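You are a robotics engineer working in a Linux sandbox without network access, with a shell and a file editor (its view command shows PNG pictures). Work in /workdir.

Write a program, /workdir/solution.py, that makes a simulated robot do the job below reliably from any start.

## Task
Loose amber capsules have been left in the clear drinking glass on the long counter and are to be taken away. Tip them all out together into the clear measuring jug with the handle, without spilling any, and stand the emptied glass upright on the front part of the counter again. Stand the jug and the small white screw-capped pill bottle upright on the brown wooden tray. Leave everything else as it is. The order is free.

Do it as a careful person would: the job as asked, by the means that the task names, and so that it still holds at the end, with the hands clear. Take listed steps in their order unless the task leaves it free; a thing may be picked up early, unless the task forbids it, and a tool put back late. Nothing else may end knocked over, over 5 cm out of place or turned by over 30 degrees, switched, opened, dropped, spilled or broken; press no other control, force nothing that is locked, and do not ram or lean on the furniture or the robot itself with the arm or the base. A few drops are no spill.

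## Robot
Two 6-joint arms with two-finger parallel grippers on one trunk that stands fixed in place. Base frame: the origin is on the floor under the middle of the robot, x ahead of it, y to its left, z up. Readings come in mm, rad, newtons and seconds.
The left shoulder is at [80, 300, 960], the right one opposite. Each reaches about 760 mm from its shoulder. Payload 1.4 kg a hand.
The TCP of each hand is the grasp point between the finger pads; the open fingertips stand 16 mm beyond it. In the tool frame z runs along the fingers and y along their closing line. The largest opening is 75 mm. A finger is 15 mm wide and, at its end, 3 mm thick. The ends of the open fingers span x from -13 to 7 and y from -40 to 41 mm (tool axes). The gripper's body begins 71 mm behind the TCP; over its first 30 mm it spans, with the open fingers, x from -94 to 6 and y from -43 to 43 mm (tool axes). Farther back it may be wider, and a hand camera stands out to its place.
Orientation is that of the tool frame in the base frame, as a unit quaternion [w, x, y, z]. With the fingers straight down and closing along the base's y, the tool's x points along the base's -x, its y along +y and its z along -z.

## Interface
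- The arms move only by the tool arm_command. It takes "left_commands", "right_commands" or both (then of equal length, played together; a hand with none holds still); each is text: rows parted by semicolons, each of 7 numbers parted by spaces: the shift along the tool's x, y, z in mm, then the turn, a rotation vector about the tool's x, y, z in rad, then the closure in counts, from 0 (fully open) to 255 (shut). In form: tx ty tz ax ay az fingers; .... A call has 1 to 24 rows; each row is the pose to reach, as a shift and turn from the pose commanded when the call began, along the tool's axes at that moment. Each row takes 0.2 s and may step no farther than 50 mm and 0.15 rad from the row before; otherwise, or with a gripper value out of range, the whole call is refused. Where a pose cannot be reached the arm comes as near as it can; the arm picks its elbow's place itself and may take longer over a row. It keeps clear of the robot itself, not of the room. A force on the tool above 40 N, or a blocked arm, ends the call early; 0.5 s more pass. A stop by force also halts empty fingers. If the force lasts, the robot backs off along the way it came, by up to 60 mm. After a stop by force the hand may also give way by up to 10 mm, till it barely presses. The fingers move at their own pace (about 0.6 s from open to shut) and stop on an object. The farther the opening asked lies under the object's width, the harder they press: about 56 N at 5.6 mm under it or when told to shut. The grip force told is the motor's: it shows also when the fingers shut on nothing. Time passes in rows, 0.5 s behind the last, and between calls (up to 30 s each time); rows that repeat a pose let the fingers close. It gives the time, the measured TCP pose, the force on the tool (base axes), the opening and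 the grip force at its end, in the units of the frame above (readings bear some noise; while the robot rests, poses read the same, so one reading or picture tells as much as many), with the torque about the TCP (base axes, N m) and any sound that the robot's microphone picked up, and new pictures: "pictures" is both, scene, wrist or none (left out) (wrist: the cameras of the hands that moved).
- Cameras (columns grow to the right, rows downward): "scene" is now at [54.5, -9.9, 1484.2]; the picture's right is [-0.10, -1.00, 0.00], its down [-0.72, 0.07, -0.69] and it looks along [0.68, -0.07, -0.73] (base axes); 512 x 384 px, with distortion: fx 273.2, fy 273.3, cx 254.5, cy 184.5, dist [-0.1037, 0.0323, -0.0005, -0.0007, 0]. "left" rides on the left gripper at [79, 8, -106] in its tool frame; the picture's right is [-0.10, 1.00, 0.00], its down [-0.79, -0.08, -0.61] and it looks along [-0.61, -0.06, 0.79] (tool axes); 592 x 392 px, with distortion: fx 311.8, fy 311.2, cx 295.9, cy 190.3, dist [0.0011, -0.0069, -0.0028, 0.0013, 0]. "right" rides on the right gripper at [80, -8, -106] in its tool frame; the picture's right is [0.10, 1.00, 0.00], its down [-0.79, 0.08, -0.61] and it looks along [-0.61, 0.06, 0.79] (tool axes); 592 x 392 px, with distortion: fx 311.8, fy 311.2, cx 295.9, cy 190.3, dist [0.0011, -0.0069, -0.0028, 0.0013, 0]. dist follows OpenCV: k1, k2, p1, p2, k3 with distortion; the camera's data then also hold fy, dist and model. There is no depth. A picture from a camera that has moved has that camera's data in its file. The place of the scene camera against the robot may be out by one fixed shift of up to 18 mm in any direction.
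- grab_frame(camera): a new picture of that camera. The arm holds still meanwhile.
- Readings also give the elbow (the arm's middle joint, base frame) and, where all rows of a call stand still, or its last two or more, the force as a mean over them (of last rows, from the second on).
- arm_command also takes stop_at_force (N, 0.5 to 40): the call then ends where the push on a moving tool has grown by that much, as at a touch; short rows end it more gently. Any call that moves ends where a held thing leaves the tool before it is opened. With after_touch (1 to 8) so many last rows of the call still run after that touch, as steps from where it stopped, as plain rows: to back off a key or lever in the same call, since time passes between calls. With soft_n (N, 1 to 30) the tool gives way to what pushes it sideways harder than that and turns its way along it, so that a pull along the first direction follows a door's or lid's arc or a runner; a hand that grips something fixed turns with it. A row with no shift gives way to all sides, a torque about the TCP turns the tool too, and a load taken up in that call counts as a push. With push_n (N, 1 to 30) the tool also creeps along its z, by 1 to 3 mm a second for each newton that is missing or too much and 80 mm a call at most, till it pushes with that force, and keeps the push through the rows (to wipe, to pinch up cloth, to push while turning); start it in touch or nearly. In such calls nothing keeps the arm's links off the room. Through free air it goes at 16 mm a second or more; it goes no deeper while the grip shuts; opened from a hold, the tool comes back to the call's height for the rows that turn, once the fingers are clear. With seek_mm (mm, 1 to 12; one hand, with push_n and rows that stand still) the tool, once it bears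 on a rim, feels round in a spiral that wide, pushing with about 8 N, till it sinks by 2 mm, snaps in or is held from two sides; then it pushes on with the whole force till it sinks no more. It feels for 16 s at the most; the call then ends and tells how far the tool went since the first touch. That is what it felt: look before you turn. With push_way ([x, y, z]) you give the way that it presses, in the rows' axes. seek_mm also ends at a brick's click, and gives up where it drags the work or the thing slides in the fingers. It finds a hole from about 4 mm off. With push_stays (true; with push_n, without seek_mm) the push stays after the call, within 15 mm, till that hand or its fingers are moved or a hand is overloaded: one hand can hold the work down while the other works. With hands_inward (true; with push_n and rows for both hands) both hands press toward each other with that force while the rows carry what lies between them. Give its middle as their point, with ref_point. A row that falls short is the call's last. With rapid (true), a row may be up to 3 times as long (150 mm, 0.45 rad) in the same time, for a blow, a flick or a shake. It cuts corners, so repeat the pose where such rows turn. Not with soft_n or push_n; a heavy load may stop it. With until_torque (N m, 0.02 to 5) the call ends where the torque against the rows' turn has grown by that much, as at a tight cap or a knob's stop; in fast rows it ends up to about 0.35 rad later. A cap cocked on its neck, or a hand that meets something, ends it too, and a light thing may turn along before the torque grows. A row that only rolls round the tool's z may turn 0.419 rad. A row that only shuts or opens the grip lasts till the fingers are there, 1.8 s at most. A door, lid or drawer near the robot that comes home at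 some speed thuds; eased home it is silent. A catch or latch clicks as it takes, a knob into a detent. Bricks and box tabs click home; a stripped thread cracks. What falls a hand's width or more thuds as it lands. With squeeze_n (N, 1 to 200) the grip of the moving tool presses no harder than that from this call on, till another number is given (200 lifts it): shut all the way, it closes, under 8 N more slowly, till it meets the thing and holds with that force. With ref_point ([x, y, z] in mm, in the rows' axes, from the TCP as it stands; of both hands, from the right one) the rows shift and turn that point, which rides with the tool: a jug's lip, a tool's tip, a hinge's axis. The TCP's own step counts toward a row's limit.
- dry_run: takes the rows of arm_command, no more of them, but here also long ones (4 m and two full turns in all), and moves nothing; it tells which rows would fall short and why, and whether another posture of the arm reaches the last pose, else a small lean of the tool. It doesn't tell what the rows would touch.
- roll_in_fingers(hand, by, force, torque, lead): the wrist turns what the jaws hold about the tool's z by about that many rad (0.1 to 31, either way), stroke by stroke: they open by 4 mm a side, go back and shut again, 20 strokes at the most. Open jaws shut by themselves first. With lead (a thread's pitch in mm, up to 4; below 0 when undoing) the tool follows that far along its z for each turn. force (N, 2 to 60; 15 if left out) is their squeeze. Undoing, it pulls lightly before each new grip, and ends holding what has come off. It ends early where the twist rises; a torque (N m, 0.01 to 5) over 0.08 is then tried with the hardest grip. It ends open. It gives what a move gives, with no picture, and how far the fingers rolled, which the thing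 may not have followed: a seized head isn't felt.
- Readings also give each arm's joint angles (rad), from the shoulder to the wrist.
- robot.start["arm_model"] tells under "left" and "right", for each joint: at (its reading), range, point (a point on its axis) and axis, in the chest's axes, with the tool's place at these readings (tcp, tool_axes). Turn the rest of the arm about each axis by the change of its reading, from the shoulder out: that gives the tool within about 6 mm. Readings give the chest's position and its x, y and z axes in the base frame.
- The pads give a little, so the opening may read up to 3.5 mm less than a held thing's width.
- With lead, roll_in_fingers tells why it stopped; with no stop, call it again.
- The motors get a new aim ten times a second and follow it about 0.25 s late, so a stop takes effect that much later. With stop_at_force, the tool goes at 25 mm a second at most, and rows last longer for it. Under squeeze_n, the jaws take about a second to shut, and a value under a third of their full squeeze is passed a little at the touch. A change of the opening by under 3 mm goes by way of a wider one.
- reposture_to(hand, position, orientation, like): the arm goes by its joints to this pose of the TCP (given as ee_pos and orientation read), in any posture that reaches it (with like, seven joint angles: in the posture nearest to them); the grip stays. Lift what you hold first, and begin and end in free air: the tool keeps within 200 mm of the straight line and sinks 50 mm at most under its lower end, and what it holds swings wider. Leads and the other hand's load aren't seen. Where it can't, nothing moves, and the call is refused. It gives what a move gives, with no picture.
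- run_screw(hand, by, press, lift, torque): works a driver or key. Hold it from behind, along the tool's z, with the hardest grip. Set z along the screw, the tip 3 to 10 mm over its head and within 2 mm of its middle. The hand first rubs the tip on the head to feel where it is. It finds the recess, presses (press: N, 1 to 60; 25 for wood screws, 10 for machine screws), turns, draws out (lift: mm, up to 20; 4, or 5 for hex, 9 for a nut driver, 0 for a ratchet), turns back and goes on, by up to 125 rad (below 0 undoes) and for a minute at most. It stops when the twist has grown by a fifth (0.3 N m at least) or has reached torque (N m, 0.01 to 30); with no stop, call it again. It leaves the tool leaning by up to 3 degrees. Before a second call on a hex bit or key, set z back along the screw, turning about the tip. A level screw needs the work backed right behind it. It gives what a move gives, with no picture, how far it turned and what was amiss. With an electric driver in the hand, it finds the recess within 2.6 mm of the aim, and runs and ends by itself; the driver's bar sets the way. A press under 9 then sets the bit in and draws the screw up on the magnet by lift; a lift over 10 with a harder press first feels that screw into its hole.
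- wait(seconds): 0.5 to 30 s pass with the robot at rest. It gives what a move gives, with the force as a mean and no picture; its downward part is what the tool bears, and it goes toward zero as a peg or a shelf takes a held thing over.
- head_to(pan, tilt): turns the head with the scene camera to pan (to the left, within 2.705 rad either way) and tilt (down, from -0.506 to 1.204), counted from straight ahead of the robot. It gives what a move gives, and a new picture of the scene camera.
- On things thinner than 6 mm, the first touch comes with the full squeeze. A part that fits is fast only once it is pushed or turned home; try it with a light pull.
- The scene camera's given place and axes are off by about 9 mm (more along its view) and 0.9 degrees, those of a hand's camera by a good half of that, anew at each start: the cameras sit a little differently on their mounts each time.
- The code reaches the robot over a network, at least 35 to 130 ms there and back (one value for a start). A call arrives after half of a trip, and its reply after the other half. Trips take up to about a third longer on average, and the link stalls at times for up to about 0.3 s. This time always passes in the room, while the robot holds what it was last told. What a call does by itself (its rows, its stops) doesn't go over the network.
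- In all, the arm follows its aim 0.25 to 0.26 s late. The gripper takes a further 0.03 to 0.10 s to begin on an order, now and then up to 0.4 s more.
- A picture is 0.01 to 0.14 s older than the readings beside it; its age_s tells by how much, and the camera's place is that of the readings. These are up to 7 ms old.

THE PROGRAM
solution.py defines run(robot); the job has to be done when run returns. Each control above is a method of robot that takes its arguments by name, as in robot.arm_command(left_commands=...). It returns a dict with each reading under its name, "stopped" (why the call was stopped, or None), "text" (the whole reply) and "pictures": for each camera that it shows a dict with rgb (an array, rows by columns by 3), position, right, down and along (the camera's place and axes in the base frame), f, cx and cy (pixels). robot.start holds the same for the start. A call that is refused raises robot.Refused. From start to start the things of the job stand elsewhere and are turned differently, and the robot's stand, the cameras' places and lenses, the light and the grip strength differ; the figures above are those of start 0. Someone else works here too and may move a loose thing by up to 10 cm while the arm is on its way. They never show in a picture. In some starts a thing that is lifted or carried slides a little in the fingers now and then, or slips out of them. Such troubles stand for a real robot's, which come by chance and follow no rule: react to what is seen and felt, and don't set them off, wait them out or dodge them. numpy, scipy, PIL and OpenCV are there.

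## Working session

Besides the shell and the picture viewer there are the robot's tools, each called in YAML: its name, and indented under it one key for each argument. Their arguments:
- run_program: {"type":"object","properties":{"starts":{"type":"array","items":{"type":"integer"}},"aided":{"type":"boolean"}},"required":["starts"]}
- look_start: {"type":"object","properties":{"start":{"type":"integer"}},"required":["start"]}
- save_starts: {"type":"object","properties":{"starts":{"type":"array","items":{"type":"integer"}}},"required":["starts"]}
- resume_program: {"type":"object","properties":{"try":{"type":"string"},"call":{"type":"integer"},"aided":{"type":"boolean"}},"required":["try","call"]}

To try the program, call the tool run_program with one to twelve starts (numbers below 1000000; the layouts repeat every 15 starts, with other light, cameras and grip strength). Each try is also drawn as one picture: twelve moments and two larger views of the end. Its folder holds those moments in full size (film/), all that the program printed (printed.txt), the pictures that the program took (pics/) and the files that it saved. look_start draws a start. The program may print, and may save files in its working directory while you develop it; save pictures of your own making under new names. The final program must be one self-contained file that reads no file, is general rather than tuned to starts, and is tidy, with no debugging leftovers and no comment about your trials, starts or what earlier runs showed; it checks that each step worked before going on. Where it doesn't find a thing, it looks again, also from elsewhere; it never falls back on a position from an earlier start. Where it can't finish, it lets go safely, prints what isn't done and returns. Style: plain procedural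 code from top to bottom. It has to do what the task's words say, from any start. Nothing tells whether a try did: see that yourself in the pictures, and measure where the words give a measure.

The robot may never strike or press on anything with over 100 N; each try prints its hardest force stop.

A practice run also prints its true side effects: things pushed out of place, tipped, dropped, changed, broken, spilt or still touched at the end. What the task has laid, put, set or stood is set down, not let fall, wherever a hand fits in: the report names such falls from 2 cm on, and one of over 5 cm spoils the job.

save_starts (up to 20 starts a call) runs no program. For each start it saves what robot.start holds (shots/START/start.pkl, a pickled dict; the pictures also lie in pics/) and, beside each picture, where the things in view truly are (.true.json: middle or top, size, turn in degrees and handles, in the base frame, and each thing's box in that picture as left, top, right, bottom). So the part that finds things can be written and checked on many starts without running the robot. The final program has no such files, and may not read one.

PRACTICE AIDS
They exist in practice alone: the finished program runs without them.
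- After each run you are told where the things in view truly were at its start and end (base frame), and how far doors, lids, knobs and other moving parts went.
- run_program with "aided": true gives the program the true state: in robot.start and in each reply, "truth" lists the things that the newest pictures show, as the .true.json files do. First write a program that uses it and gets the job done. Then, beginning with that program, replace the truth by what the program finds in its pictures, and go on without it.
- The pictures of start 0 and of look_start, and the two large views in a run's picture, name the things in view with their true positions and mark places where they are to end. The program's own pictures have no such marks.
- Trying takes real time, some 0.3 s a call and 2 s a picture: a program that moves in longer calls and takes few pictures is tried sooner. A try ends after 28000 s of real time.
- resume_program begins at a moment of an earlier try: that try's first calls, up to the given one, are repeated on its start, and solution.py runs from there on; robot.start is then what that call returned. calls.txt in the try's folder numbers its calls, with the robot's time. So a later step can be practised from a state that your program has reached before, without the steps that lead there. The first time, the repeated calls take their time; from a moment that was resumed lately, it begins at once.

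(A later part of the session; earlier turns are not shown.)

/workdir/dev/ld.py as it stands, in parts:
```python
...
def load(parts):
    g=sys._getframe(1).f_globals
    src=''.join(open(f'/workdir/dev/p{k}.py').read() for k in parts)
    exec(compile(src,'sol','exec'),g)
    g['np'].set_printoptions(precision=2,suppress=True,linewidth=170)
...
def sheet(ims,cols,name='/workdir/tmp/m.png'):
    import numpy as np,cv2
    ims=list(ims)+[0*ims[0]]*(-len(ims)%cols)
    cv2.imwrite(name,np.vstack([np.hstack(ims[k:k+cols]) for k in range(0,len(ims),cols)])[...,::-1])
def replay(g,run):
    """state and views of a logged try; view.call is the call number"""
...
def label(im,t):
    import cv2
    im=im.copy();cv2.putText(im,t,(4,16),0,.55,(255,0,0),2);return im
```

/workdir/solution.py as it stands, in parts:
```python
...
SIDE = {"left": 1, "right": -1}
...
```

run_program:
  starts: [402,403,404,405,406,407,408,409,410,411,412,415]
  aided: true

```text
start 402: the program ran to its end; ended at 735 s after 322 calls; force stops 0; side effects: none; picture: runs/015_start402/film.png
truly, at the start (base frame, mm): tooth glass middle [529.0, 98.0, 910.0], turned 166.0 degrees; measuring jug middle [530.0, -68.0, 932.0], turned -97.0 degrees; counter front top [540.0, 40.0, 860.0], turned -90.0 degrees; wooden tray middle [530.0, -369.0, 877.0], turned 89.0 degrees; pill bottle middle [513.0, 402.0, 908.0], turned -178.0 degrees; lid middle [513.0, 402.0, 950.0], turned -178.0 degrees; hairbrush middle [711.0, 270.0, 880.0], turned -85.0 degrees; face cloth middle [740.0, -417.0, 871.0]; counter top drawer middle [650.0, 40.0, 698.0], slid to 0.0 (shut 0.0, open 430.0); toothbrush middle [805.0, -245.0, 868.0], turned -84.0 degrees; right counter door middle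 [440.0, -365.0, 477.0], turned to 0.0 degrees (shut 0.0, open 100.0); sponge middle [750.0, -80.0, 876.0]; left counter door middle [440.0, 445.0, 477.0], turned to 0.0 degrees (shut 0.0, open 100.0); comb middle [815.0, 160.0, 862.0], turned -98.0 degrees
truly, at the end (base frame, mm): tooth glass middle [524.0, 167.0, 910.0], turned 166.0 degrees; measuring jug middle [513.0, -471.0, 940.0], turned -172.0 degrees; counter front top [540.0, 40.0, 860.0], turned -90.0 degrees; wooden tray middle [530.0, -369.0, 877.0], turned 89.0 degrees; pill bottle middle [534.0, -313.0, 916.0], turned 10.0 degrees; lid middle [534.0, -313.0, 958.0], turned 10.0 degrees
truly, parts that move: counter top drawer slides from 0 (shut) to 430 (open) mm: 0 at the start, 0 to 0 on the way, 0 at the end; right counter door turns from 0 (shut) to 100 (open) degrees: 0 at the start, 0 to 0 on the way, 0 at the end; left counter door turns from 0 (shut) to 100 (open) degrees: 0 at the start, 0 to 0 on the way, 0 at the end; hair dryer switch slides from 0 (shut) to 14 (open) mm: -0 at the start, -0 to -0 on the way, -0 at the end; counter middle drawer slides from 0 (shut) to 430 (open) mm: 0 at the start, 0 to 0 on the way, 0 at the end
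Trying again: stopped in row 8 (right hand): the held thing left the tool; the commanded pose is now the measured one
All done.
real 1924 s, cpu 222 s

start 403: the program ran to its end; ended at 401 s after 177 calls; force stops 0; side effects: none; picture: runs/015_start403/film.png
truly, at the start (base frame, mm): tooth glass middle [563.0, 240.0, 910.0], turned 102.0 degrees; measuring jug middle [521.0, 77.0, 932.0], turned 112.0 degrees; wooden tray middle [483.0, -282.0, 877.0], turned -100.0 degrees; pill bottle middle [557.0, 404.0, 908.0], turned -12.0 degrees; lid middle [557.0, 404.0, 950.0], turned -12.0 degrees; hairbrush middle [711.0, 370.0, 880.0], turned -85.0 degrees; counter top drawer middle [650.0, 140.0, 698.0], slid to 0.0 (shut 0.0, open 430.0); comb middle [815.0, 260.0, 862.0], turned -98.0 degrees; right counter door middle [440.0, -265.0, 477.0], turned to 0.0 degrees (shut 0.0, open 100.0); face cloth middle [740.0, -317.0, 871.0]; sponge middle [750.0, 20.0, 876.0]
truly, at the end (base frame, mm): tooth glass middle [490.0, 283.0, 910.0], turned 101.0 degrees; measuring jug middle [483.0, -373.0, 940.0], turned 32.0 degrees; counter front top [540.0, 140.0, 860.0], turned -90.0 degrees; wooden tray middle [483.0, -282.0, 877.0], turned -100.0 degrees; pill bottle middle [507.0, -180.0, 916.0], turned -57.0 degrees; lid middle [507.0, -180.0, 958.0], turned -57.0 degrees
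truly, parts that move: counter top drawer slides from 0 (shut) to 430 (open) mm: 0 at the start, 0 to 0 on the way, 0 at the end; right counter door turns from 0 (shut) to 100 (open) degrees: 0 at the start, 0 to 0 on the way, 0 at the end; hair dryer switch slides from 0 (shut) to 14 (open) mm: -0 at the start, -0 to -0 on the way, -0 at the end
All done.
real 1262 s, cpu 153 s

start 404: the program crashed; ended at 45 s after 30 calls; force stops 0; side effects: none; picture: runs/015_start404/film.png
truly, at the start (base frame, mm): tooth glass middle [560.0, 249.0, 910.0], turned -114.0 degrees; measuring jug middle [594.0, 51.0, 932.0], turned 99.0 degrees; wooden tray middle [495.0, -277.0, 877.0], turned -80.0 degrees; pill bottle middle [464.0, 419.0, 908.0], turned -99.0 degrees; lid middle [464.0, 419.0, 950.0], turned -99.0 degrees; hairbrush middle [711.0, 370.0, 880.0], turned -85.0 degrees; counter top drawer middle [650.0, 140.0, 698.0], slid to 0.0 (shut 0.0, open 430.0); comb middle [815.0, 260.0, 862.0], turned -98.0 degrees; right counter door middle [440.0, -265.0, 477.0], turned to 0.0 degrees (shut 0.0, open 100.0); face cloth middle [740.0, -317.0, 871.0]; sponge middle [750.0, 20.0, 876.0]
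truly, at the end (base frame, mm): tooth glass middle [560.0, 249.0, 910.0], turned -114.0 degrees; measuring jug middle [594.0, 51.0, 932.0], turned 99.0 degrees; counter front top [540.0, 140.0, 860.0], turned -90.0 degrees; wooden tray middle [495.0, -277.0, 877.0], turned -80.0 degrees; pill bottle middle [464.0, 419.0, 908.0], turned -99.0 degrees; lid middle [464.0, 419.0, 950.0], turned -99.0 degrees; hairbrush middle [711.0, 370.0, 880.0], turned -85.0 degrees
truly, parts that move: counter top drawer slides from 0 (shut) to 430 (open) mm: 0 at the start, 0 to 0 on the way, 0 at the end; right counter door turns from 0 (shut) to 100 (open) degrees: 0 at the start, 0 to 0 on the way, 0 at the end; hair dryer switch slides from 0 (shut) to 14 (open) mm: -0 at the start, -0 to -0 on the way, -0 at the end
real 102 s, cpu 4 s
Traceback (most recent call last):
  File "solution.py", line 1662, in run
    _run(rec)
    ~~~~^^^^^
  File "solution.py", line 1625, in run
    survey(robot, state)
    ~~~~~~^^^^^^^^^^^^^^
  File "solution.py", line 919, in survey
    if calibrate(state, views):
       ~~~~~~~~~^^^^^^^^^^^^^^
  File "solution.py", line 351, in calibrate
    view.looks = np.sqrt(looks / looks.sum(1, keepdims=True))
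                                 ^^^^^^^^^
AttributeError: 'NoneType' object has no attribute 'sum'

start 405: the program ran to its end; ended at 438 s after 183 calls; force stops 0; side effects: none; picture: runs/015_start405/film.png
truly, at the start (base frame, mm): tooth glass middle [540.0, 190.0, 910.0], turned -90.0 degrees; measuring jug middle [557.0, 21.0, 932.0], turned -107.0 degrees; counter front top [540.0, 90.0, 860.0], turned -90.0 degrees; wooden tray middle [503.0, -324.0, 877.0], turned -80.0 degrees; pill bottle middle [452.0, 252.0, 908.0], turned -124.0 degrees; lid middle [452.0, 252.0, 950.0], turned -124.0 degrees; hairbrush middle [711.0, 320.0, 880.0], turned -85.0 degrees; right counter door middle [440.0, -315.0, 477.0], turned to 0.0 degrees (shut 0.0, open 100.0); face cloth middle [740.0, -367.0, 871.0]; counter top drawer middle [650.0, 90.0, 698.0], slid to 0.0 (shut 0.0, open 430.0)
truly, at the end (base frame, mm): tooth glass middle [521.0, 407.0, 910.0], turned -115.0 degrees; measuring jug middle [511.0, -418.0, 940.0], turned 177.0 degrees; counter front top [540.0, 90.0, 860.0], turned -90.0 degrees; wooden tray middle [503.0, -324.0, 877.0], turned -80.0 degrees; pill bottle middle [498.0, -269.0, 916.0], turned -170.0 degrees; lid middle [498.0, -269.0, 958.0], turned -170.0 degrees
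truly, parts that move: right counter door turns from 0 (shut) to 100 (open) degrees: 0 at the start, 0 to 0 on the way, 0 at the end; counter top drawer slides from 0 (shut) to 430 (open) mm: 0 at the start, 0 to 0 on the way, 0 at the end; hair dryer switch slides from 0 (shut) to 14 (open) mm: -0 at the start, -0 to -0 on the way, -0 at the end; counter middle drawer slides from 0 (shut) to 430 (open) mm: 0 at the start, 0 to 0 on the way, 0 at the end; left counter door turns from 0 (shut) to 100 (open) degrees: 0 at the start, 0 to 0 on the way, 0 at the end
All done.
real 1293 s, cpu 151 s

start 406: the program ran to its end; ended at 416 s after 184 calls; force stops 0; side effects: none; picture: runs/015_start406/film.png
truly, at the start (base frame, mm): tooth glass middle [487.0, 202.0, 910.0], turned -168.0 degrees; measuring jug middle [482.0, 78.0, 932.0], turned -177.0 degrees; counter front top [490.0, 140.0, 860.0], turned -90.0 degrees; wooden tray middle [459.0, -234.0, 877.0], turned 84.0 degrees; pill bottle middle [561.0, 463.0, 908.0], turned 177.0 degrees; lid middle [561.0, 463.0, 950.0], turned 177.0 degrees; hairbrush middle [661.0, 370.0, 880.0], turned -85.0 degrees; counter top drawer middle [600.0, 140.0, 698.0], slid to 0.0 (shut 0.0, open 430.0); face cloth middle [690.0, -317.0, 871.0]; right counter door middle [390.0, -265.0, 477.0], turned to 0.0 degrees (shut 0.0, open 100.0)
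truly, at the end (base frame, mm): tooth glass middle [472.0, 282.0, 910.0], turned -158.0 degrees; measuring jug middle [437.0, -336.0, 940.0], turned 160.0 degrees; counter front top [490.0, 140.0, 860.0], turned -90.0 degrees; wooden tray middle [459.0, -234.0, 877.0], turned 84.0 degrees; pill bottle middle [469.0, -163.0, 916.0], turned 110.0 degrees; lid middle [469.0, -163.0, 958.0], turned 110.0 degrees
truly, parts that move: counter top drawer slides from 0 (shut) to 430 (open) mm: 0 at the start, 0 to 0 on the way, 0 at the end; right counter door turns from 0 (shut) to 100 (open) degrees: 0 at the start, 0 to 0 on the way, 0 at the end; hair dryer switch slides from 0 (shut) to 14 (open) mm: -0 at the start, -0 to -0 on the way, -0 at the end; make-up mirror glass turns from -60 (shut) to 60 (open) degrees: -0 at the start, -0 to -0 on the way, -0 at the end
All done.
real 1311 s, cpu 154 s

start 407: the program ran to its end; ended at 464 s after 209 calls; force stops 0; side effects: none; picture: runs/015_start407/film.png
truly, at the start (base frame, mm): tooth glass middle [591.0, 209.0, 910.0], turned -105.0 degrees; measuring jug middle [618.0, 65.0, 932.0], turned -18.0 degrees; counter front top [590.0, 90.0, 860.0], turned -90.0 degrees; wooden tray middle [588.0, -234.0, 877.0], turned -91.0 degrees; pill bottle middle [621.0, 325.0, 908.0], turned 65.0 degrees; lid middle [621.0, 325.0, 950.0], turned 65.0 degrees; hairbrush middle [761.0, 320.0, 880.0], turned -85.0 degrees; face cloth middle [790.0, -367.0, 871.0]; counter top drawer middle [700.0, 90.0, 698.0], slid to 0.0 (shut 0.0, open 430.0); right counter door middle [490.0, -315.0, 477.0], turned to 0.0 degrees (shut 0.0, open 100.0)
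truly, at the end (base frame, mm): tooth glass middle [539.0, 221.0, 910.0], turned -104.0 degrees; measuring jug middle [608.0, -141.0, 940.0], turned -27.0 degrees; counter front top [590.0, 90.0, 860.0], turned -90.0 degrees; wooden tray middle [588.0, -234.0, 877.0], turned -91.0 degrees; pill bottle middle [596.0, -316.0, 916.0], turned 31.0 degrees; lid middle [596.0, -316.0, 958.0], turned 31.0 degrees
truly, parts that move: counter top drawer slides from 0 (shut) to 430 (open) mm: 0 at the start, 0 to 0 on the way, 0 at the end; right counter door turns from 0 (shut) to 100 (open) degrees: 0 at the start, 0 to 0 on the way, 0 at the end; make-up mirror glass turns from -60 (shut) to 60 (open) degrees: -0 at the start, -0 to -0 on the way, -0 at the end; hair dryer switch slides from 0 (shut) to 14 (open) mm: -0 at the start, -0 to -0 on the way, -0 at the end; counter middle drawer slides from 0 (shut) to 430 (open) mm: 0 at the start, 0 to 0 on the way, 0 at the end
All done.
real 1345 s, cpu 152 s

start 408: the program ran to its end; ended at 749 s after 298 calls; force stops 0; side effects: fish oil was dropped, not set down; pill bottle was let fall 15 cm into its place; picture: runs/015_start408/film.png
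truly, at the start (base frame, mm): tooth glass middle [592.0, 204.0, 910.0], turned -149.0 degrees; measuring jug middle [535.0, 34.0, 932.0], turned -167.0 degrees; wooden tray middle [589.0, -255.0, 877.0], turned -87.0 degrees; pill bottle middle [620.0, 440.0, 908.0], turned -30.0 degrees; lid middle [620.0, 440.0, 950.0], turned -30.0 degrees; hairbrush middle [761.0, 370.0, 880.0], turned -85.0 degrees; counter top drawer middle [700.0, 140.0, 698.0], slid to 0.0 (shut 0.0, open 430.0); face cloth middle [790.0, -317.0, 871.0]; right counter door middle [490.0, -265.0, 477.0], turned to 0.0 degrees (shut 0.0, open 100.0)
truly, at the end (base frame, mm): tooth glass middle [573.0, 222.0, 910.0], turned -142.0 degrees; measuring jug middle [573.0, -148.0, 940.0], turned 177.0 degrees; counter front top [590.0, 140.0, 860.0], turned -90.0 degrees; wooden tray middle [589.0, -255.0, 877.0], turned -87.0 degrees; pill bottle middle [489.0, 24.0, 911.0], turned -64.0 degrees
truly, parts that move: counter top drawer slides from 0 (shut) to 430 (open) mm: 0 at the start, 0 to 0 on the way, 0 at the end; right counter door turns from 0 (shut) to 100 (open) degrees: 0 at the start, 0 to 0 on the way, 0 at the end; hair dryer switch slides from 0 (shut) to 14 (open) mm: -0 at the start, -0 to -0 on the way, -0 at the end; make-up mirror glass turns from -60 (shut) to 60 (open) degrees: -0 at the start, -0 to -0 on the way, -0 at the end
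Trying again: stopped in row 8 (right hand): the held thing left the tool; the commanded pose is now the measured one
Trying again: the bottle isn't seen where it was
Trying again: the bottle isn't seen where it was
Trying again: the bottle isn't seen where it was
Trying again: the left hand doesn't get to its place
Trying again: the bottle isn't seen where it was
Trying again: the bottle isn't seen where it was
Trying again: the bottle isn't seen where it was
Not done: the bottle isn't seen standing in its place
real 1963 s, cpu 283 s

start 409: the program ran to its end; ended at 464 s after 213 calls; force stops 0; side effects: none; picture: runs/015_start409/film.png
truly, at the start (base frame, mm): tooth glass middle [589.0, 173.0, 910.0], turned -149.0 degrees; measuring jug middle [552.0, 29.0, 932.0], turned -171.0 degrees; counter front top [540.0, 90.0, 860.0], turned -90.0 degrees; wooden tray middle [567.0, -293.0, 877.0], turned 92.0 degrees; pill bottle middle [446.0, 377.0, 908.0], turned -138.0 degrees; lid middle [446.0, 377.0, 950.0], turned -138.0 degrees; face cloth middle [740.0, -367.0, 871.0]; right counter door middle [440.0, -315.0, 477.0], turned to 0.0 degrees (shut 0.0, open 100.0); hairbrush middle [711.0, 320.0, 880.0], turned -85.0 degrees; toothbrush middle [805.0, -195.0, 868.0], turned -84.0 degrees; sponge middle [750.0, -30.0, 876.0]; counter top drawer middle [650.0, 90.0, 698.0], slid to 0.0 (shut 0.0, open 430.0)
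truly, at the end (base frame, mm): tooth glass middle [524.0, 212.0, 910.0], turned -146.0 degrees; measuring jug middle [561.0, -389.0, 940.0], turned 147.0 degrees; counter front top [540.0, 90.0, 860.0], turned -90.0 degrees; wooden tray middle [567.0, -293.0, 877.0], turned 92.0 degrees; pill bottle middle [568.0, -213.0, 916.0], turned 157.0 degrees; lid middle [568.0, -213.0, 958.0], turned 157.0 degrees
truly, parts that move: right counter door turns from 0 (shut) to 100 (open) degrees: 0 at the start, 0 to 0 on the way, 0 at the end; counter top drawer slides from 0 (shut) to 430 (open) mm: 0 at the start, 0 to 0 on the way, 0 at the end; hair dryer switch slides from 0 (shut) to 14 (open) mm: -0 at the start, -0 to -0 on the way, -0 at the end; counter middle drawer slides from 0 (shut) to 430 (open) mm: 0 at the start, 0 to 0 on the way, 0 at the end; make-up mirror glass turns from -60 (shut) to 60 (open) degrees: -0 at the start, -0 to -0 on the way, -0 at the end; left counter door turns from 0 (shut) to 100 (open) degrees: 0 at the start, 0 to 0 on the way, 0 at the end
All done.
real 1363 s, cpu 160 s

start 410: the program ran to its end; ended at 393 s after 179 calls; force stops 0; side effects: none; picture: runs/015_start410/film.png
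truly, at the start (base frame, mm): tooth glass middle [544.0, 208.0, 910.0], turned -145.0 degrees; measuring jug middle [554.0, 49.0, 932.0], turned -5.0 degrees; counter front top [540.0, 90.0, 860.0], turned -90.0 degrees; wooden tray middle [470.0, -305.0, 877.0], turned 85.0 degrees; pill bottle middle [546.0, 409.0, 908.0], turned -61.0 degrees; lid middle [546.0, 409.0, 950.0], turned -61.0 degrees; hairbrush middle [711.0, 320.0, 880.0], turned -85.0 degrees; counter top drawer middle [650.0, 90.0, 698.0], slid to 0.0 (shut 0.0, open 430.0); right counter door middle [440.0, -315.0, 477.0], turned to 0.0 degrees (shut 0.0, open 100.0); comb middle [815.0, 210.0, 862.0], turned -98.0 degrees; face cloth middle [740.0, -367.0, 871.0]
truly, at the end (base frame, mm): tooth glass middle [552.0, 217.0, 910.0], turned -144.0 degrees; measuring jug middle [483.0, -356.0, 940.0], turned -46.0 degrees; counter front top [540.0, 90.0, 860.0], turned -90.0 degrees; wooden tray middle [470.0, -305.0, 877.0], turned 85.0 degrees; pill bottle middle [483.0, -204.0, 916.0], turned -112.0 degrees; lid middle [483.0, -204.0, 958.0], turned -112.0 degrees
truly, parts that move: counter top drawer slides from 0 (shut) to 430 (open) mm: 0 at the start, 0 to 0 on the way, 0 at the end; right counter door turns from 0 (shut) to 100 (open) degrees: 0 at the start, 0 to 0 on the way, 0 at the end; hair dryer switch slides from 0 (shut) to 14 (open) mm: -0 at the start, -0 to -0 on the way, -0 at the end; counter middle drawer slides from 0 (shut) to 430 (open) mm: 0 at the start, 0 to 0 on the way, 0 at the end; left counter door turns from 0 (shut) to 100 (open) degrees: 0 at the start, 0 to 0 on the way, 0 at the end
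All done.
real 1244 s, cpu 148 s

start 411: the program ran to its end; ended at 593 s after 252 calls; force stops 0; side effects: none; picture: runs/015_start411/film.png
truly, at the start (base frame, mm): tooth glass middle [560.0, 193.0, 910.0], turned 105.0 degrees; measuring jug middle [531.0, 0.0, 932.0], turned -34.0 degrees; counter front top [540.0, 90.0, 860.0], turned -90.0 degrees; wooden tray middle [550.0, -337.0, 877.0], turned 99.0 degrees; pill bottle middle [547.0, 338.0, 908.0], turned -82.0 degrees; lid middle [547.0, 338.0, 950.0], turned -82.0 degrees; hairbrush middle [711.0, 320.0, 880.0], turned -85.0 degrees; face cloth middle [740.0, -367.0, 871.0]; counter top drawer middle [650.0, 90.0, 698.0], slid to 0.0 (shut 0.0, open 430.0); right counter door middle [440.0, -315.0, 477.0], turned to 0.0 degrees (shut 0.0, open 100.0); toothbrush middle [805.0, -195.0, 868.0], turned -84.0 degrees; comb middle [815.0, 210.0, 862.0], turned -98.0 degrees; sponge middle [750.0, -30.0, 876.0]
truly, at the end (base frame, mm): tooth glass middle [521.0, 178.0, 910.0], turned 92.0 degrees; measuring jug middle [570.0, -436.0, 940.0], turned -67.0 degrees; counter front top [540.0, 90.0, 860.0], turned -90.0 degrees; wooden tray middle [550.0, -337.0, 877.0], turned 99.0 degrees; pill bottle middle [542.0, -261.0, 916.0], turned -154.0 degrees; lid middle [542.0, -261.0, 958.0], turned -154.0 degrees
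truly, parts that move: counter top drawer slides from 0 (shut) to 430 (open) mm: 0 at the start, 0 to 0 on the way, 0 at the end; right counter door turns from 0 (shut) to 100 (open) degrees: 0 at the start, 0 to 0 on the way, 0 at the end; hair dryer switch slides from 0 (shut) to 14 (open) mm: -0 at the start, -0 to -0 on the way, -0 at the end; counter middle drawer slides from 0 (shut) to 430 (open) mm: 0 at the start, 0 to 0 on the way, 0 at the end
Trying again: row 16 steps farther than a row can; nothing moved
Trying again: row 16 steps farther than a row can; nothing moved
Trying again: row 16 steps farther than a row can; nothing moved
All done.
real 1627 s, cpu 181 s

start 412: the program ran to its end; ended at 387 s after 169 calls; force stops 0; side effects: none; picture: runs/015_start412/film.png
truly, at the start (base frame, mm): tooth glass middle [487.0, 139.0, 910.0], turned -3.0 degrees; measuring jug middle [506.0, 11.0, 932.0], turned 171.0 degrees; counter front top [490.0, 90.0, 860.0], turned -90.0 degrees; wooden tray middle [470.0, -305.0, 877.0], turned -74.0 degrees; pill bottle middle [431.0, 411.0, 908.0], turned 3.0 degrees; lid middle [431.0, 411.0, 950.0], turned 3.0 degrees; hairbrush middle [661.0, 320.0, 880.0], turned -85.0 degrees; counter top drawer middle [600.0, 90.0, 698.0], slid to 0.0 (shut 0.0, open 430.0); comb middle [765.0, 210.0, 862.0], turned -98.0 degrees; face cloth middle [690.0, -367.0, 871.0]; right counter door middle [390.0, -315.0, 477.0], turned to 0.0 degrees (shut 0.0, open 100.0); hair dryer switch middle [789.0, 486.0, 907.0], slid to -0.0 (shut 0.0, open 14.0)
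truly, at the end (base frame, mm): tooth glass middle [440.0, 177.0, 910.0], turned 0.0 degrees; measuring jug middle [478.0, -353.0, 940.0], turned 147.0 degrees; counter front top [490.0, 90.0, 860.0], turned -90.0 degrees; wooden tray middle [470.0, -305.0, 877.0], turned -74.0 degrees; pill bottle middle [445.0, -202.0, 916.0], turned -44.0 degrees; lid middle [445.0, -202.0, 958.0], turned -44.0 degrees
truly, parts that move: counter top drawer slides from 0 (shut) to 430 (open) mm: 0 at the start, 0 to 0 on the way, 0 at the end; right counter door turns from 0 (shut) to 100 (open) degrees: 0 at the start, 0 to 0 on the way, 0 at the end; hair dryer switch slides from 0 (shut) to 14 (open) mm: -0 at the start, -0 to -0 on the way, -0 at the end; counter middle drawer slides from 0 (shut) to 430 (open) mm: 0 at the start, 0 to 0 on the way, 0 at the end; left counter door turns from 0 (shut) to 100 (open) degrees: 0 at the start, 0 to 0 on the way, 0 at the end
All done.
real 1254 s, cpu 147 s

start 415: the program ran to its end; ended at 413 s after 178 calls; force stops 0; side effects: none; picture: runs/015_start415/film.png
truly, at the start (base frame, mm): tooth glass middle [619.0, 200.0, 910.0], turned -19.0 degrees; measuring jug middle [581.0, 12.0, 932.0], turned -50.0 degrees; counter front top [590.0, 90.0, 860.0], turned -90.0 degrees; wooden tray middle [604.0, -204.0, 877.0], turned 3.0 degrees; pill bottle middle [597.0, 413.0, 908.0], turned 100.0 degrees; lid middle [597.0, 413.0, 950.0], turned 100.0 degrees; hairbrush middle [761.0, 320.0, 880.0], turned -85.0 degrees; counter top drawer middle [700.0, 90.0, 698.0], slid to 0.0 (shut 0.0, open 430.0); right counter door middle [490.0, -315.0, 477.0], turned to 0.0 degrees (shut 0.0, open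 100.0)
truly, at the end (base frame, mm): tooth glass middle [574.0, 240.0, 910.0], turned -10.0 degrees; measuring jug middle [649.0, -215.0, 940.0], turned -59.0 degrees; counter front top [590.0, 90.0, 860.0], turned -90.0 degrees; wooden tray middle [604.0, -204.0, 877.0], turned 3.0 degrees; pill bottle middle [497.0, -213.0, 916.0], turned 35.0 degrees; lid middle [497.0, -213.0, 958.0], turned 35.0 degrees
truly, parts that move: counter top drawer slides from 0 (shut) to 430 (open) mm: 0 at the start, 0 to 0 on the way, 0 at the end; right counter door turns from 0 (shut) to 100 (open) degrees: 0 at the start, 0 to 0 on the way, 0 at the end; hair dryer switch slides from 0 (shut) to 14 (open) mm: -0 at the start, -0 to -0 on the way, -0 at the end
All done.
real 1262 s, cpu 140 s
```

```bash
cd /workdir/dev; cat > t51.py <<'EOF'
from ld import *
load('1234')
S,V,log=replay(globals(),sys.argv[1])
ims=[]
for h in SIDE:
    own=[v for v in V if v.hand==h][:7]
    mx=np.max([v.rgb.mean(2) for v in own],0)
    print(h,[int(v.rgb.mean()) for v in own],np.percentile(mx,[3,10,20,30,50,70,90]),(mx<110).mean())
    ims+=[label(cv2.resize(v.rgb,None,fx=.5,fy=.5),f'{v.call} {h}') for v in own]+[cv2.resize(np.dstack([mx,mx,(mx<110)*255]).astype(np.uint8),None,fx=.5,fy=.5)]
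sheet(ims,4)
EOF
python3 t51.py 015_start404
```

```text
left [133, 112, 117, 117, 120, 137, 130] [ 48.33  70.67  85.67 175.67 189.33 197.67 212.  ] 0.24574255377826806
right [38, 29, 35, 32, 34, 37, 31] [ 9.   15.33 23.   55.67 60.67 65.33 70.  ] 1.0
```

View /workdir/tmp/m.png

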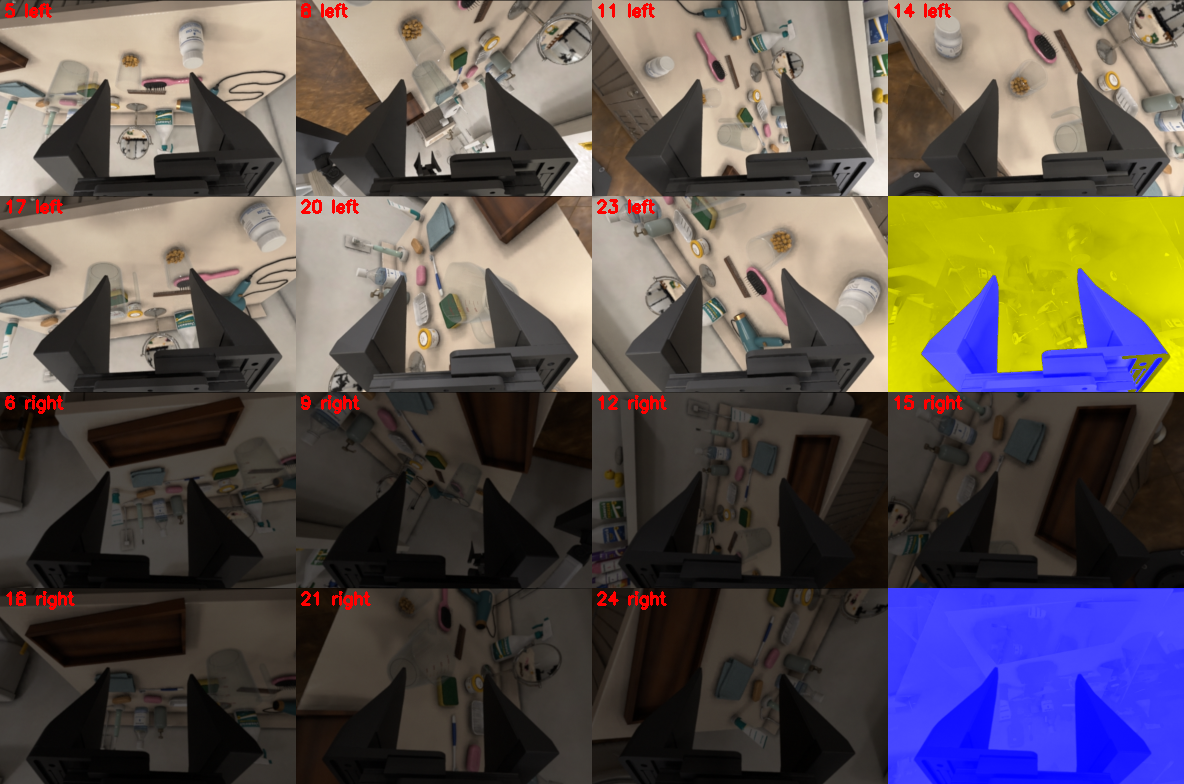

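save_starts:
  starts: [1000,1001,1002,1003,1004,1005,1006,1007,1008,1009,1010,1011,1012,1013,1014,1015,1016,1017,1018,1019]

```text
shots/1000: start.pkl, pics/000_scene.true.json, pics/000_right.true.json, pics/000_left.true.json
shots/1001: start.pkl, pics/000_scene.true.json, pics/000_right.true.json, pics/000_left.true.json
shots/1002: start.pkl, pics/000_scene.true.json, pics/000_right.true.json, pics/000_left.true.json
shots/1003: start.pkl, pics/000_scene.true.json, pics/000_right.true.json, pics/000_left.true.json
shots/1004: start.pkl, pics/000_scene.true.json, pics/000_right.true.json, pics/000_left.true.json
shots/1005: start.pkl, pics/000_scene.true.json, pics/000_right.true.json, pics/000_left.true.json
shots/1006: start.pkl, pics/000_scene.true.json, pics/000_right.true.json, pics/000_left.true.json
shots/1007: start.pkl, pics/000_scene.true.json, pics/000_right.true.json, pics/000_left.true.json
shots/1008: start.pkl, pics/000_scene.true.json, pics/000_right.true.json, pics/000_left.true.json
shots/1009: start.pkl, pics/000_scene.true.json, pics/000_right.true.json, pics/000_left.true.json
shots/1010: start.pkl, pics/000_scene.true.json, pics/000_right.true.json, pics/000_left.true.json
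shots/1011: start.pkl, pics/000_scene.true.json, pics/000_right.true.json, pics/000_left.true.json
shots/1012: start.pkl, pics/000_scene.true.json, pics/000_right.true.json, pics/000_left.true.json
shots/1013: start.pkl, pics/000_scene.true.json, pics/000_right.true.json, pics/000_left.true.json
shots/1014: start.pkl, pics/000_scene.true.json, pics/000_right.true.json, pics/000_left.true.json
shots/1015: start.pkl, pics/000_scene.true.json, pics/000_right.true.json, pics/000_left.true.json
shots/1016: start.pkl, pics/000_scene.true.json, pics/000_right.true.json, pics/000_left.true.json
shots/1017: start.pkl, pics/000_scene.true.json, pics/000_right.true.json, pics/000_left.true.json
shots/1018: start.pkl, pics/000_scene.true.json, pics/000_right.true.json, pics/000_left.true.json
shots/1019: start.pkl, pics/000_scene.true.json, pics/000_right.true.json, pics/000_left.true.json
```

```bash
df -h /workdir | tail -1; du -sh /workdir/runs /workdir/shots; ls /workdir/shots | wc -l
```

```text
/dev/vda        252G  6.0G   76G   8% /
4.3G	/workdir/runs
110M	/workdir/shots
40
```

```bash
cd /workdir/dev; cat > t52.py <<'EOF'
import glob,cv2,numpy as np,re
rows=[];seen=set()
for d in sorted(glob.glob('../shots/*'))+sorted(glob.glob('../runs/*_start*')):
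    s=int(re.findall(r'\d+',d)[-1])
    if s in seen: continue
    for h in('left','right','scene'):
        im=cv2.imread(f'{d}/pics/000_{h}.png')
        if im is None: continue
        seen.add(s);im=im[...,::-1].astype(np.float32);g=im.mean(2);b=g>np.percentile(g,70)
        c=im[b].mean(0);lap=cv2.Laplacian(g,-1);noise=np.median(np.abs(lap[b]))/c.mean()*100
        gx=np.hypot(cv2.Sobel(g,-1,1,0),cv2.Sobel(g,-1,0,1));g2=cv2.GaussianBlur(g,(0,0),2);gy=np.hypot(cv2.Sobel(g2,-1,1,0),cv2.Sobel(g2,-1,0,1))
        rows.append((s,h,np.percentile(g,90),(im.max(2)>252).mean(),c[0]/c[1],c[2]/c[1],noise,np.percentile(gx,99.5)/np.percentile(gy,99.5),d))
print(len(seen),'starts')
for cams in(('left','right'),('scene',)):
  R=[r for r in rows if r[1] in cams]
  for k,n in zip(range(2,8),'p90 sat r/g b/g noise sharp'.split()):
    R.sort(key=lambda r:r[k]);f=lambda r:f'{r[0]}{r[1][0]}:{r[k]:.2f}'
    print(n,*map(f,R[:6]),'| med %.2f |'%R[len(R)//2][k],*map(f,R[-5:]))
EOF
python3 t52.py
```

```text
94 starts
p90 404r:51.33 104r:131.00 1006r:134.33 1l:136.33 415r:137.33 200r:139.67 | med 181.33 | 1007l:220.00 103l:220.00 1r:223.67 19l:224.00 409l:237.67
sat 404r:0.00 104r:0.00 1006r:0.00 1l:0.00 200r:0.00 14r:0.00 | med 0.00 | 302r:0.09 103l:0.09 1r:0.09 19l:0.10 409l:0.14
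r/g 1017r:1.04 209l:1.05 1014l:1.05 114l:1.05 1008l:1.06 8l:1.06 | med 1.11 | 113l:1.19 107r:1.19 1011l:1.19 208r:1.21 108l:1.21
b/g 1011r:0.78 1002l:0.78 208r:0.79 108l:0.79 1011l:0.79 114r:0.79 | med 0.84 | 209l:0.90 407l:0.90 103r:0.90 1017r:0.91 407r:0.94
noise 103l:0.97 208l:1.04 11r:1.09 302r:1.10 306l:1.13 1012l:1.14 | med 1.42 | 114r:1.85 304l:1.88 1l:1.90 1006r:1.93 404r:4.17
sharp 1006r:1.54 406r:1.65 404r:1.67 206l:1.68 127l:1.69 415l:1.69 | med 1.99 | 15r:2.38 5l:2.39 403l:2.41 1010r:2.42 205r:2.44
p90 1008s:125.00 202s:150.67 124s:151.00 204s:161.33 1006s:162.00 307s:162.67 | med 185.00 | 11s:213.33 1007s:215.00 103s:218.33 1014s:221.67 122s:223.33
sat 1008s:0.00 202s:0.00 124s:0.00 204s:0.00 412s:0.00 1016s:0.00 | med 0.00 | 301s:0.03 1014s:0.03 11s:0.03 1007s:0.04 122s:0.06
r/g 209s:1.00 1005s:1.00 103s:1.02 304s:1.02 1017s:1.02 415s:1.03 | med 1.09 | 17s:1.14 1000s:1.15 112s:1.15 311s:1.16 308s:1.21
b/g 308s:0.80 1013s:0.80 409s:0.82 1008s:0.82 300s:0.82 311s:0.83 | med 0.86 | 202s:0.93 1005s:0.93 209s:0.94 126s:0.94 411s:0.95
noise 403s:1.15 208s:1.17 1014s:1.25 103s:1.25 1007s:1.28 4s:1.29 | med 1.49 | 1017s:1.82 16s:1.86 307s:1.87 202s:2.05 1008s:2.16
sharp 2s:2.03 303s:2.07 311s:2.08 10s:2.09 17s:2.10 203s:2.10 | med 2.42 | 1009s:2.69 404s:2.72 209s:2.78 0s:2.80 15s:2.81
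```

```bash
cd /workdir/dev; grep -h "pick\|put\|TROUBLE\|left in\| hold \|down\|pour\|tipped" ../runs/015_start411/notes.txt | cut -c1-220 | head -24; echo; sed -n '/TROUBLE/,$p' ../runs/015_start408/notes.txt | grep -v "other\|  tray\|  glass\|  jug\|lag\|miss\|handle" | cut -c1-140 | head -60; grep -h "pick\|put" ../runs/015_start408/notes.txt | head -9 | cut -c1-140; cat t26.py
```

```text
#30 pick glass left [ 1.  -0.2  0. ] [-12.5  20.9  27.3 -17.2  -0.   -0. ] -2.58
#45 hold glass [ 0.4  0.  -7. ] [0.5 2.2] 0.28 0.31
#45 put glass left [510.  169.7 859. ] [ 1.  -0.3  0. ] [-16.1  13.8  37.  -19.8   0.   -0. ] -0.41
#50 hold glass [0.9 0.  1.2] [0.6 1.7] 0.30 0.32
#60   down [510.  169.7 859. ] [ 2.5 -3.  -5.1] [1.30 -0.60 -1.50]
#72 pick glass right [0.7 0.7 0. ] [ 45.6  50.6 -22.3   2.7   0.   -0. ] -2.55
#73 TROUBLE row 16 steps farther than a row can; nothing moved
#73 pick glass right [0.7 0.7 0. ] [ 45.6  50.6 -22.3   2.7   0.   -0. ] -2.55
#73 TROUBLE row 16 steps farther than a row can; nothing moved
#73 pick glass right [0.7 0.7 0. ] [ 45.6  50.6 -22.3   2.7   0.   -0. ] -2.55
#73 TROUBLE row 16 steps farther than a row can; nothing moved
#73 pick glass right [0.7 0.7 0. ] [ 45.6  53.6 -31.4  13.8  -0.    0. ] -3.14
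#85 hold glass [ 0.3  0.  -0.3] [-0.7  0.6] 0.38 0.39
#91 hold glass [ -3.8  -0.  -24.2] [-2.8  3.5] 0.08 0.32
#91 pour [504.2 -52.5 861.9] [ 36.   14.  -14.4  32.5   1.5  -0.9  22.2  19.7 -11.6  35.4  34.6  58.3  10.9  32.9 -10.9  33.4  68.3 110.9]
#97   tipped [-0.1  0.7  0.1] [ 0.1  0.2 -0.4  0.6  0.  -0. ]
#102 left in glass 0.00 14.21
#102 put glass right [510.  169.7 859. ] [0.7 0.7 0. ] [ 46.2  48.8 -25.4   8.7   0.   -0. ] -0.06
#109 hold glass [13.3 -0.   0.8] [ 5.4 -5.2] 0.03 0.12
#118   down [510.  169.7 859. ] [-0.9 -1.7  6. ] [-2.20 0.00 -0.10]
#125 pick jug right [0.9 0.3 0. ] [23.1 21.2 -3.4 28.2 -2.7  8.1] 13.70
#136 hold jug [ 1.4 -0.   1.7] [-0.3  0.1] 0.17 0.18
#136 put jug right [ 554.9 -414.5  865.9] [ 1.  -0.2  0. ] [-21.1  23.4  -7.4  30.1   5.6  -0.5] 13.87
#143 hold jug [ 1.9 -1.2  1.6] [-0.1  1.8] 0.15 0.17

#186 TROUBLE stopped in row 8 (right hand): the held thing left the tool; the commanded pose is now the measured one
#192 found tray [ 580.4 -264.5  857.4] 91.69
#194 found jug [ 583.8 -166.1  862.6] 138.00
#194    bottle [-8.7  9.4  0.9] 0.17 1.04
#196    bottle [ 1.3  2.5 -1.4] 0.15 2.00
#196 found bottle [487.2  -0.7 858.1] -42.16
#198 found glass [577.4 206.4 855. ] 1.33
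#198 pick bottle right [0.8 0.6 0. ] [35.  25.7 14.5 -2.2 -0.  -0. ] 14.31
#202    bottle [  4.9 -48.5  27.2] 0.23 1.00
#202 TROUBLE the bottle isn't seen where it was
#202    bottle [-2.  -2.4 -0.6] 0.25 1.00
#204    bottle [0.1 0.1 0.2] 0.14 2.00
#204 found bottle [490.2 -51.5 884.9] -42.16
#204 pick bottle left [ 0.  0. -1.] [ -19.8   54.8  -27.7   54.3  -41.3 -102.9] -1.61
#212    bottle [ -4.3  56.1 -27.5] 0.25 1.83
#212 TROUBLE the bottle isn't seen where it was
#212    bottle [ 0.2 -0.2 -1.2] 0.25 1.84
#212 found bottle [486.1   4.4 856.2] -42.16
#212 pick bottle right [0.8 0.6 0. ] [35.5 29.9  3.4 12.7  0.  -0. ] 13.72
#215    bottle [17.5 -0.9 28.8] 0.26 0.57
#215 TROUBLE the bottle isn't seen where it was
#215    bottle [-0.2  0.3  0.2] 0.26 0.59
#217    bottle [1.6 2.8 0.1] 0.16 1.64
#217 found bottle [505.    6.6 885.4] -42.16
#217 pick bottle left [ 0.2 -0.  -1. ] [ -29.7   52.1  -34.7   59.5  -12.3 -103.3] -28.66
#227 TROUBLE the left hand doesn't get to its place
#231 found tray [ 582.1 -268.7  856.8] 91.83
#231 found jug [ 577.1 -166.1  863.2] 177.00
#231    bottle [-0.7 16.1 -0.8] 0.23 0.67
#233    bottle [-24.5 -66.9   1.5] 0.21 1.98
#237    bottle [-0.5 -0.7  0.3] 0.17 2.92
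#237 found bottle [479.3 -44.9 886.4] -42.16
#240 found glass [574.8 209.1 861.3] 1.33
#240 pick bottle left [ 0.2 -0.  -1. ] [-27.2  45.2 -23.1  48.8 -39.3  76.2] -3.66
#248    bottle [71.  87.1 -1.3] 0.21 0.68
#248 TROUBLE the bottle isn't seen where it was
#248    bottle [0.4 0.5 0.5] 0.20 0.67
#251    bottle [-17.7   5.6  -1.6] 0.15 2.22
#253    bottle [-1.8  0.   0.2] 0.14 3.20
#253 found bottle [531.2  48.4 884.2] -42.16
#253 pick bottle right [-0. -0. -1.] [32.7 31.9  8.8 -1.7 11.8 -9.4] 11.67
#259    bottle [119.5 105.1   0. ] 0.27 1.00
#259 TROUBLE the bottle isn't seen where it was
#259    bottle [-0.9  0.7  0.7] 0.28 1.00
#261    bottle [1.  0.9 0.1] 0.14 2.00
#261 found bottle [650.8 155.  885. ] -42.16
#261 pick bottle left [ 0.1 -0.1 -1. ] [-31.3  52.7 -32.3  55.6  21.5 112.3] -3.76
#273    bottle [-0.3  3.5  1.7] 0.08 1.74
#273 TROUBLE the bottle isn't seen where it was
#273    bottle [-0.3  3.5  1.7] 0.08 1.74
#275    bottle [ 3.8  7.2 -0.2] 0.06 2.73
#277    bottle [-0.7  4.   0.3] 0.04 3.76
#280    bottle [-0.5  3.8  1.7] 0.03 4.75
#283    bottle [ 240.3 -263.    -1.9] 0.21 2.24
#286    bottle [ 9.2 -3.4  1.5] 0.18 2.26
#286 found bottle [ 900.3 -111.3  884.6] -42.16
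#288 found tray [ 582.  -267.8  856.8] 91.99
#290 found jug [ 579.9 -168.2  863.4] 192.00
#290    bottle [ 3.  -1.   1.2] 0.13 1.30
#292    bottle [ 1.3 -0.3  0.6] 0.14 2.30
#30 pick glass left [ 1.  -0.2  0. ] [-11.7  28.6  16.2 -13.8  -0.   -0. ] -2.73
#63 put glass left [569.2 207.6 858.6] [ 1.  -0.2  0. ] [-10.3  22.9  24.3 -16.2  -0.   -0. ] -0.35
#88 pick jug right [0.8 0.6 0. ] [ 26.4  35.5 -18.2  19.8   5.7   0.4] 13.80
#100 put jug right [ 577.7 -165.6  865.5] [1.  0.3 0. ] [ 6.6 23.4 -1.8 15.6  6.3 -0.1] 14.00
#127 pick bottle left [1.  0.2 0. ] [12.3 38.3 -5.2  4.9 -0.   0. ] -1.22
#141 put bottle left [535.5  48.3 858.6] [ 0.9 -0.5  0. ] [-27.9  26.8  14.7  -7.4  -0.   -0. ] -0.53
#169 pick bottle right [0.8 0.6 0. ] [35.2 37.2  1.8 -8.  -0.  -0. ] 14.27
#184 put bottle right [ 585.1 -369.3  865.3] [ 1.  -0.1  0. ] [ -7.5  24.7  19.6 -13.3   0.   -0. ] 15.00
#198 pick bottle right [0.8 0.6 0. ] [35.  25.7 14.5 -2.2 -0.  -0. ] 14.31
from ld import *
load('1234')
# truth timeline and hold errors
NAMES={'glass':'tooth glass','jug':'measuring jug','bottle':'pill bottle','tray':'wooden tray'}
def truth_at(log,k,name,back=2):
    for j in range(k-1,max(k-1-back,-1),-1):
        for t in log[j][2].get('truth') or []:
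            if t.get('name')==name: return t
if __name__=='__main__':
  st,log,T=pickle.load(open(f'/workdir/runs/{sys.argv[1]}/log.pkl','rb'))
  print([x for x in log[4][2]['truth'] if 'jug' in x['name']])
  for n in NAMES:
    last=None
    for k in range(1,len(log)+1):
        t=truth_at(log,k,NAMES[n],1)
        if t:
            v=np.r_[t.get('centre',t.get('middle')),t['size'],t['yaw']]
            if last is None or np.abs(v-last).max()>2: print(n,k,v.round().astype(int),end='; ')
            last=v
    print()
```

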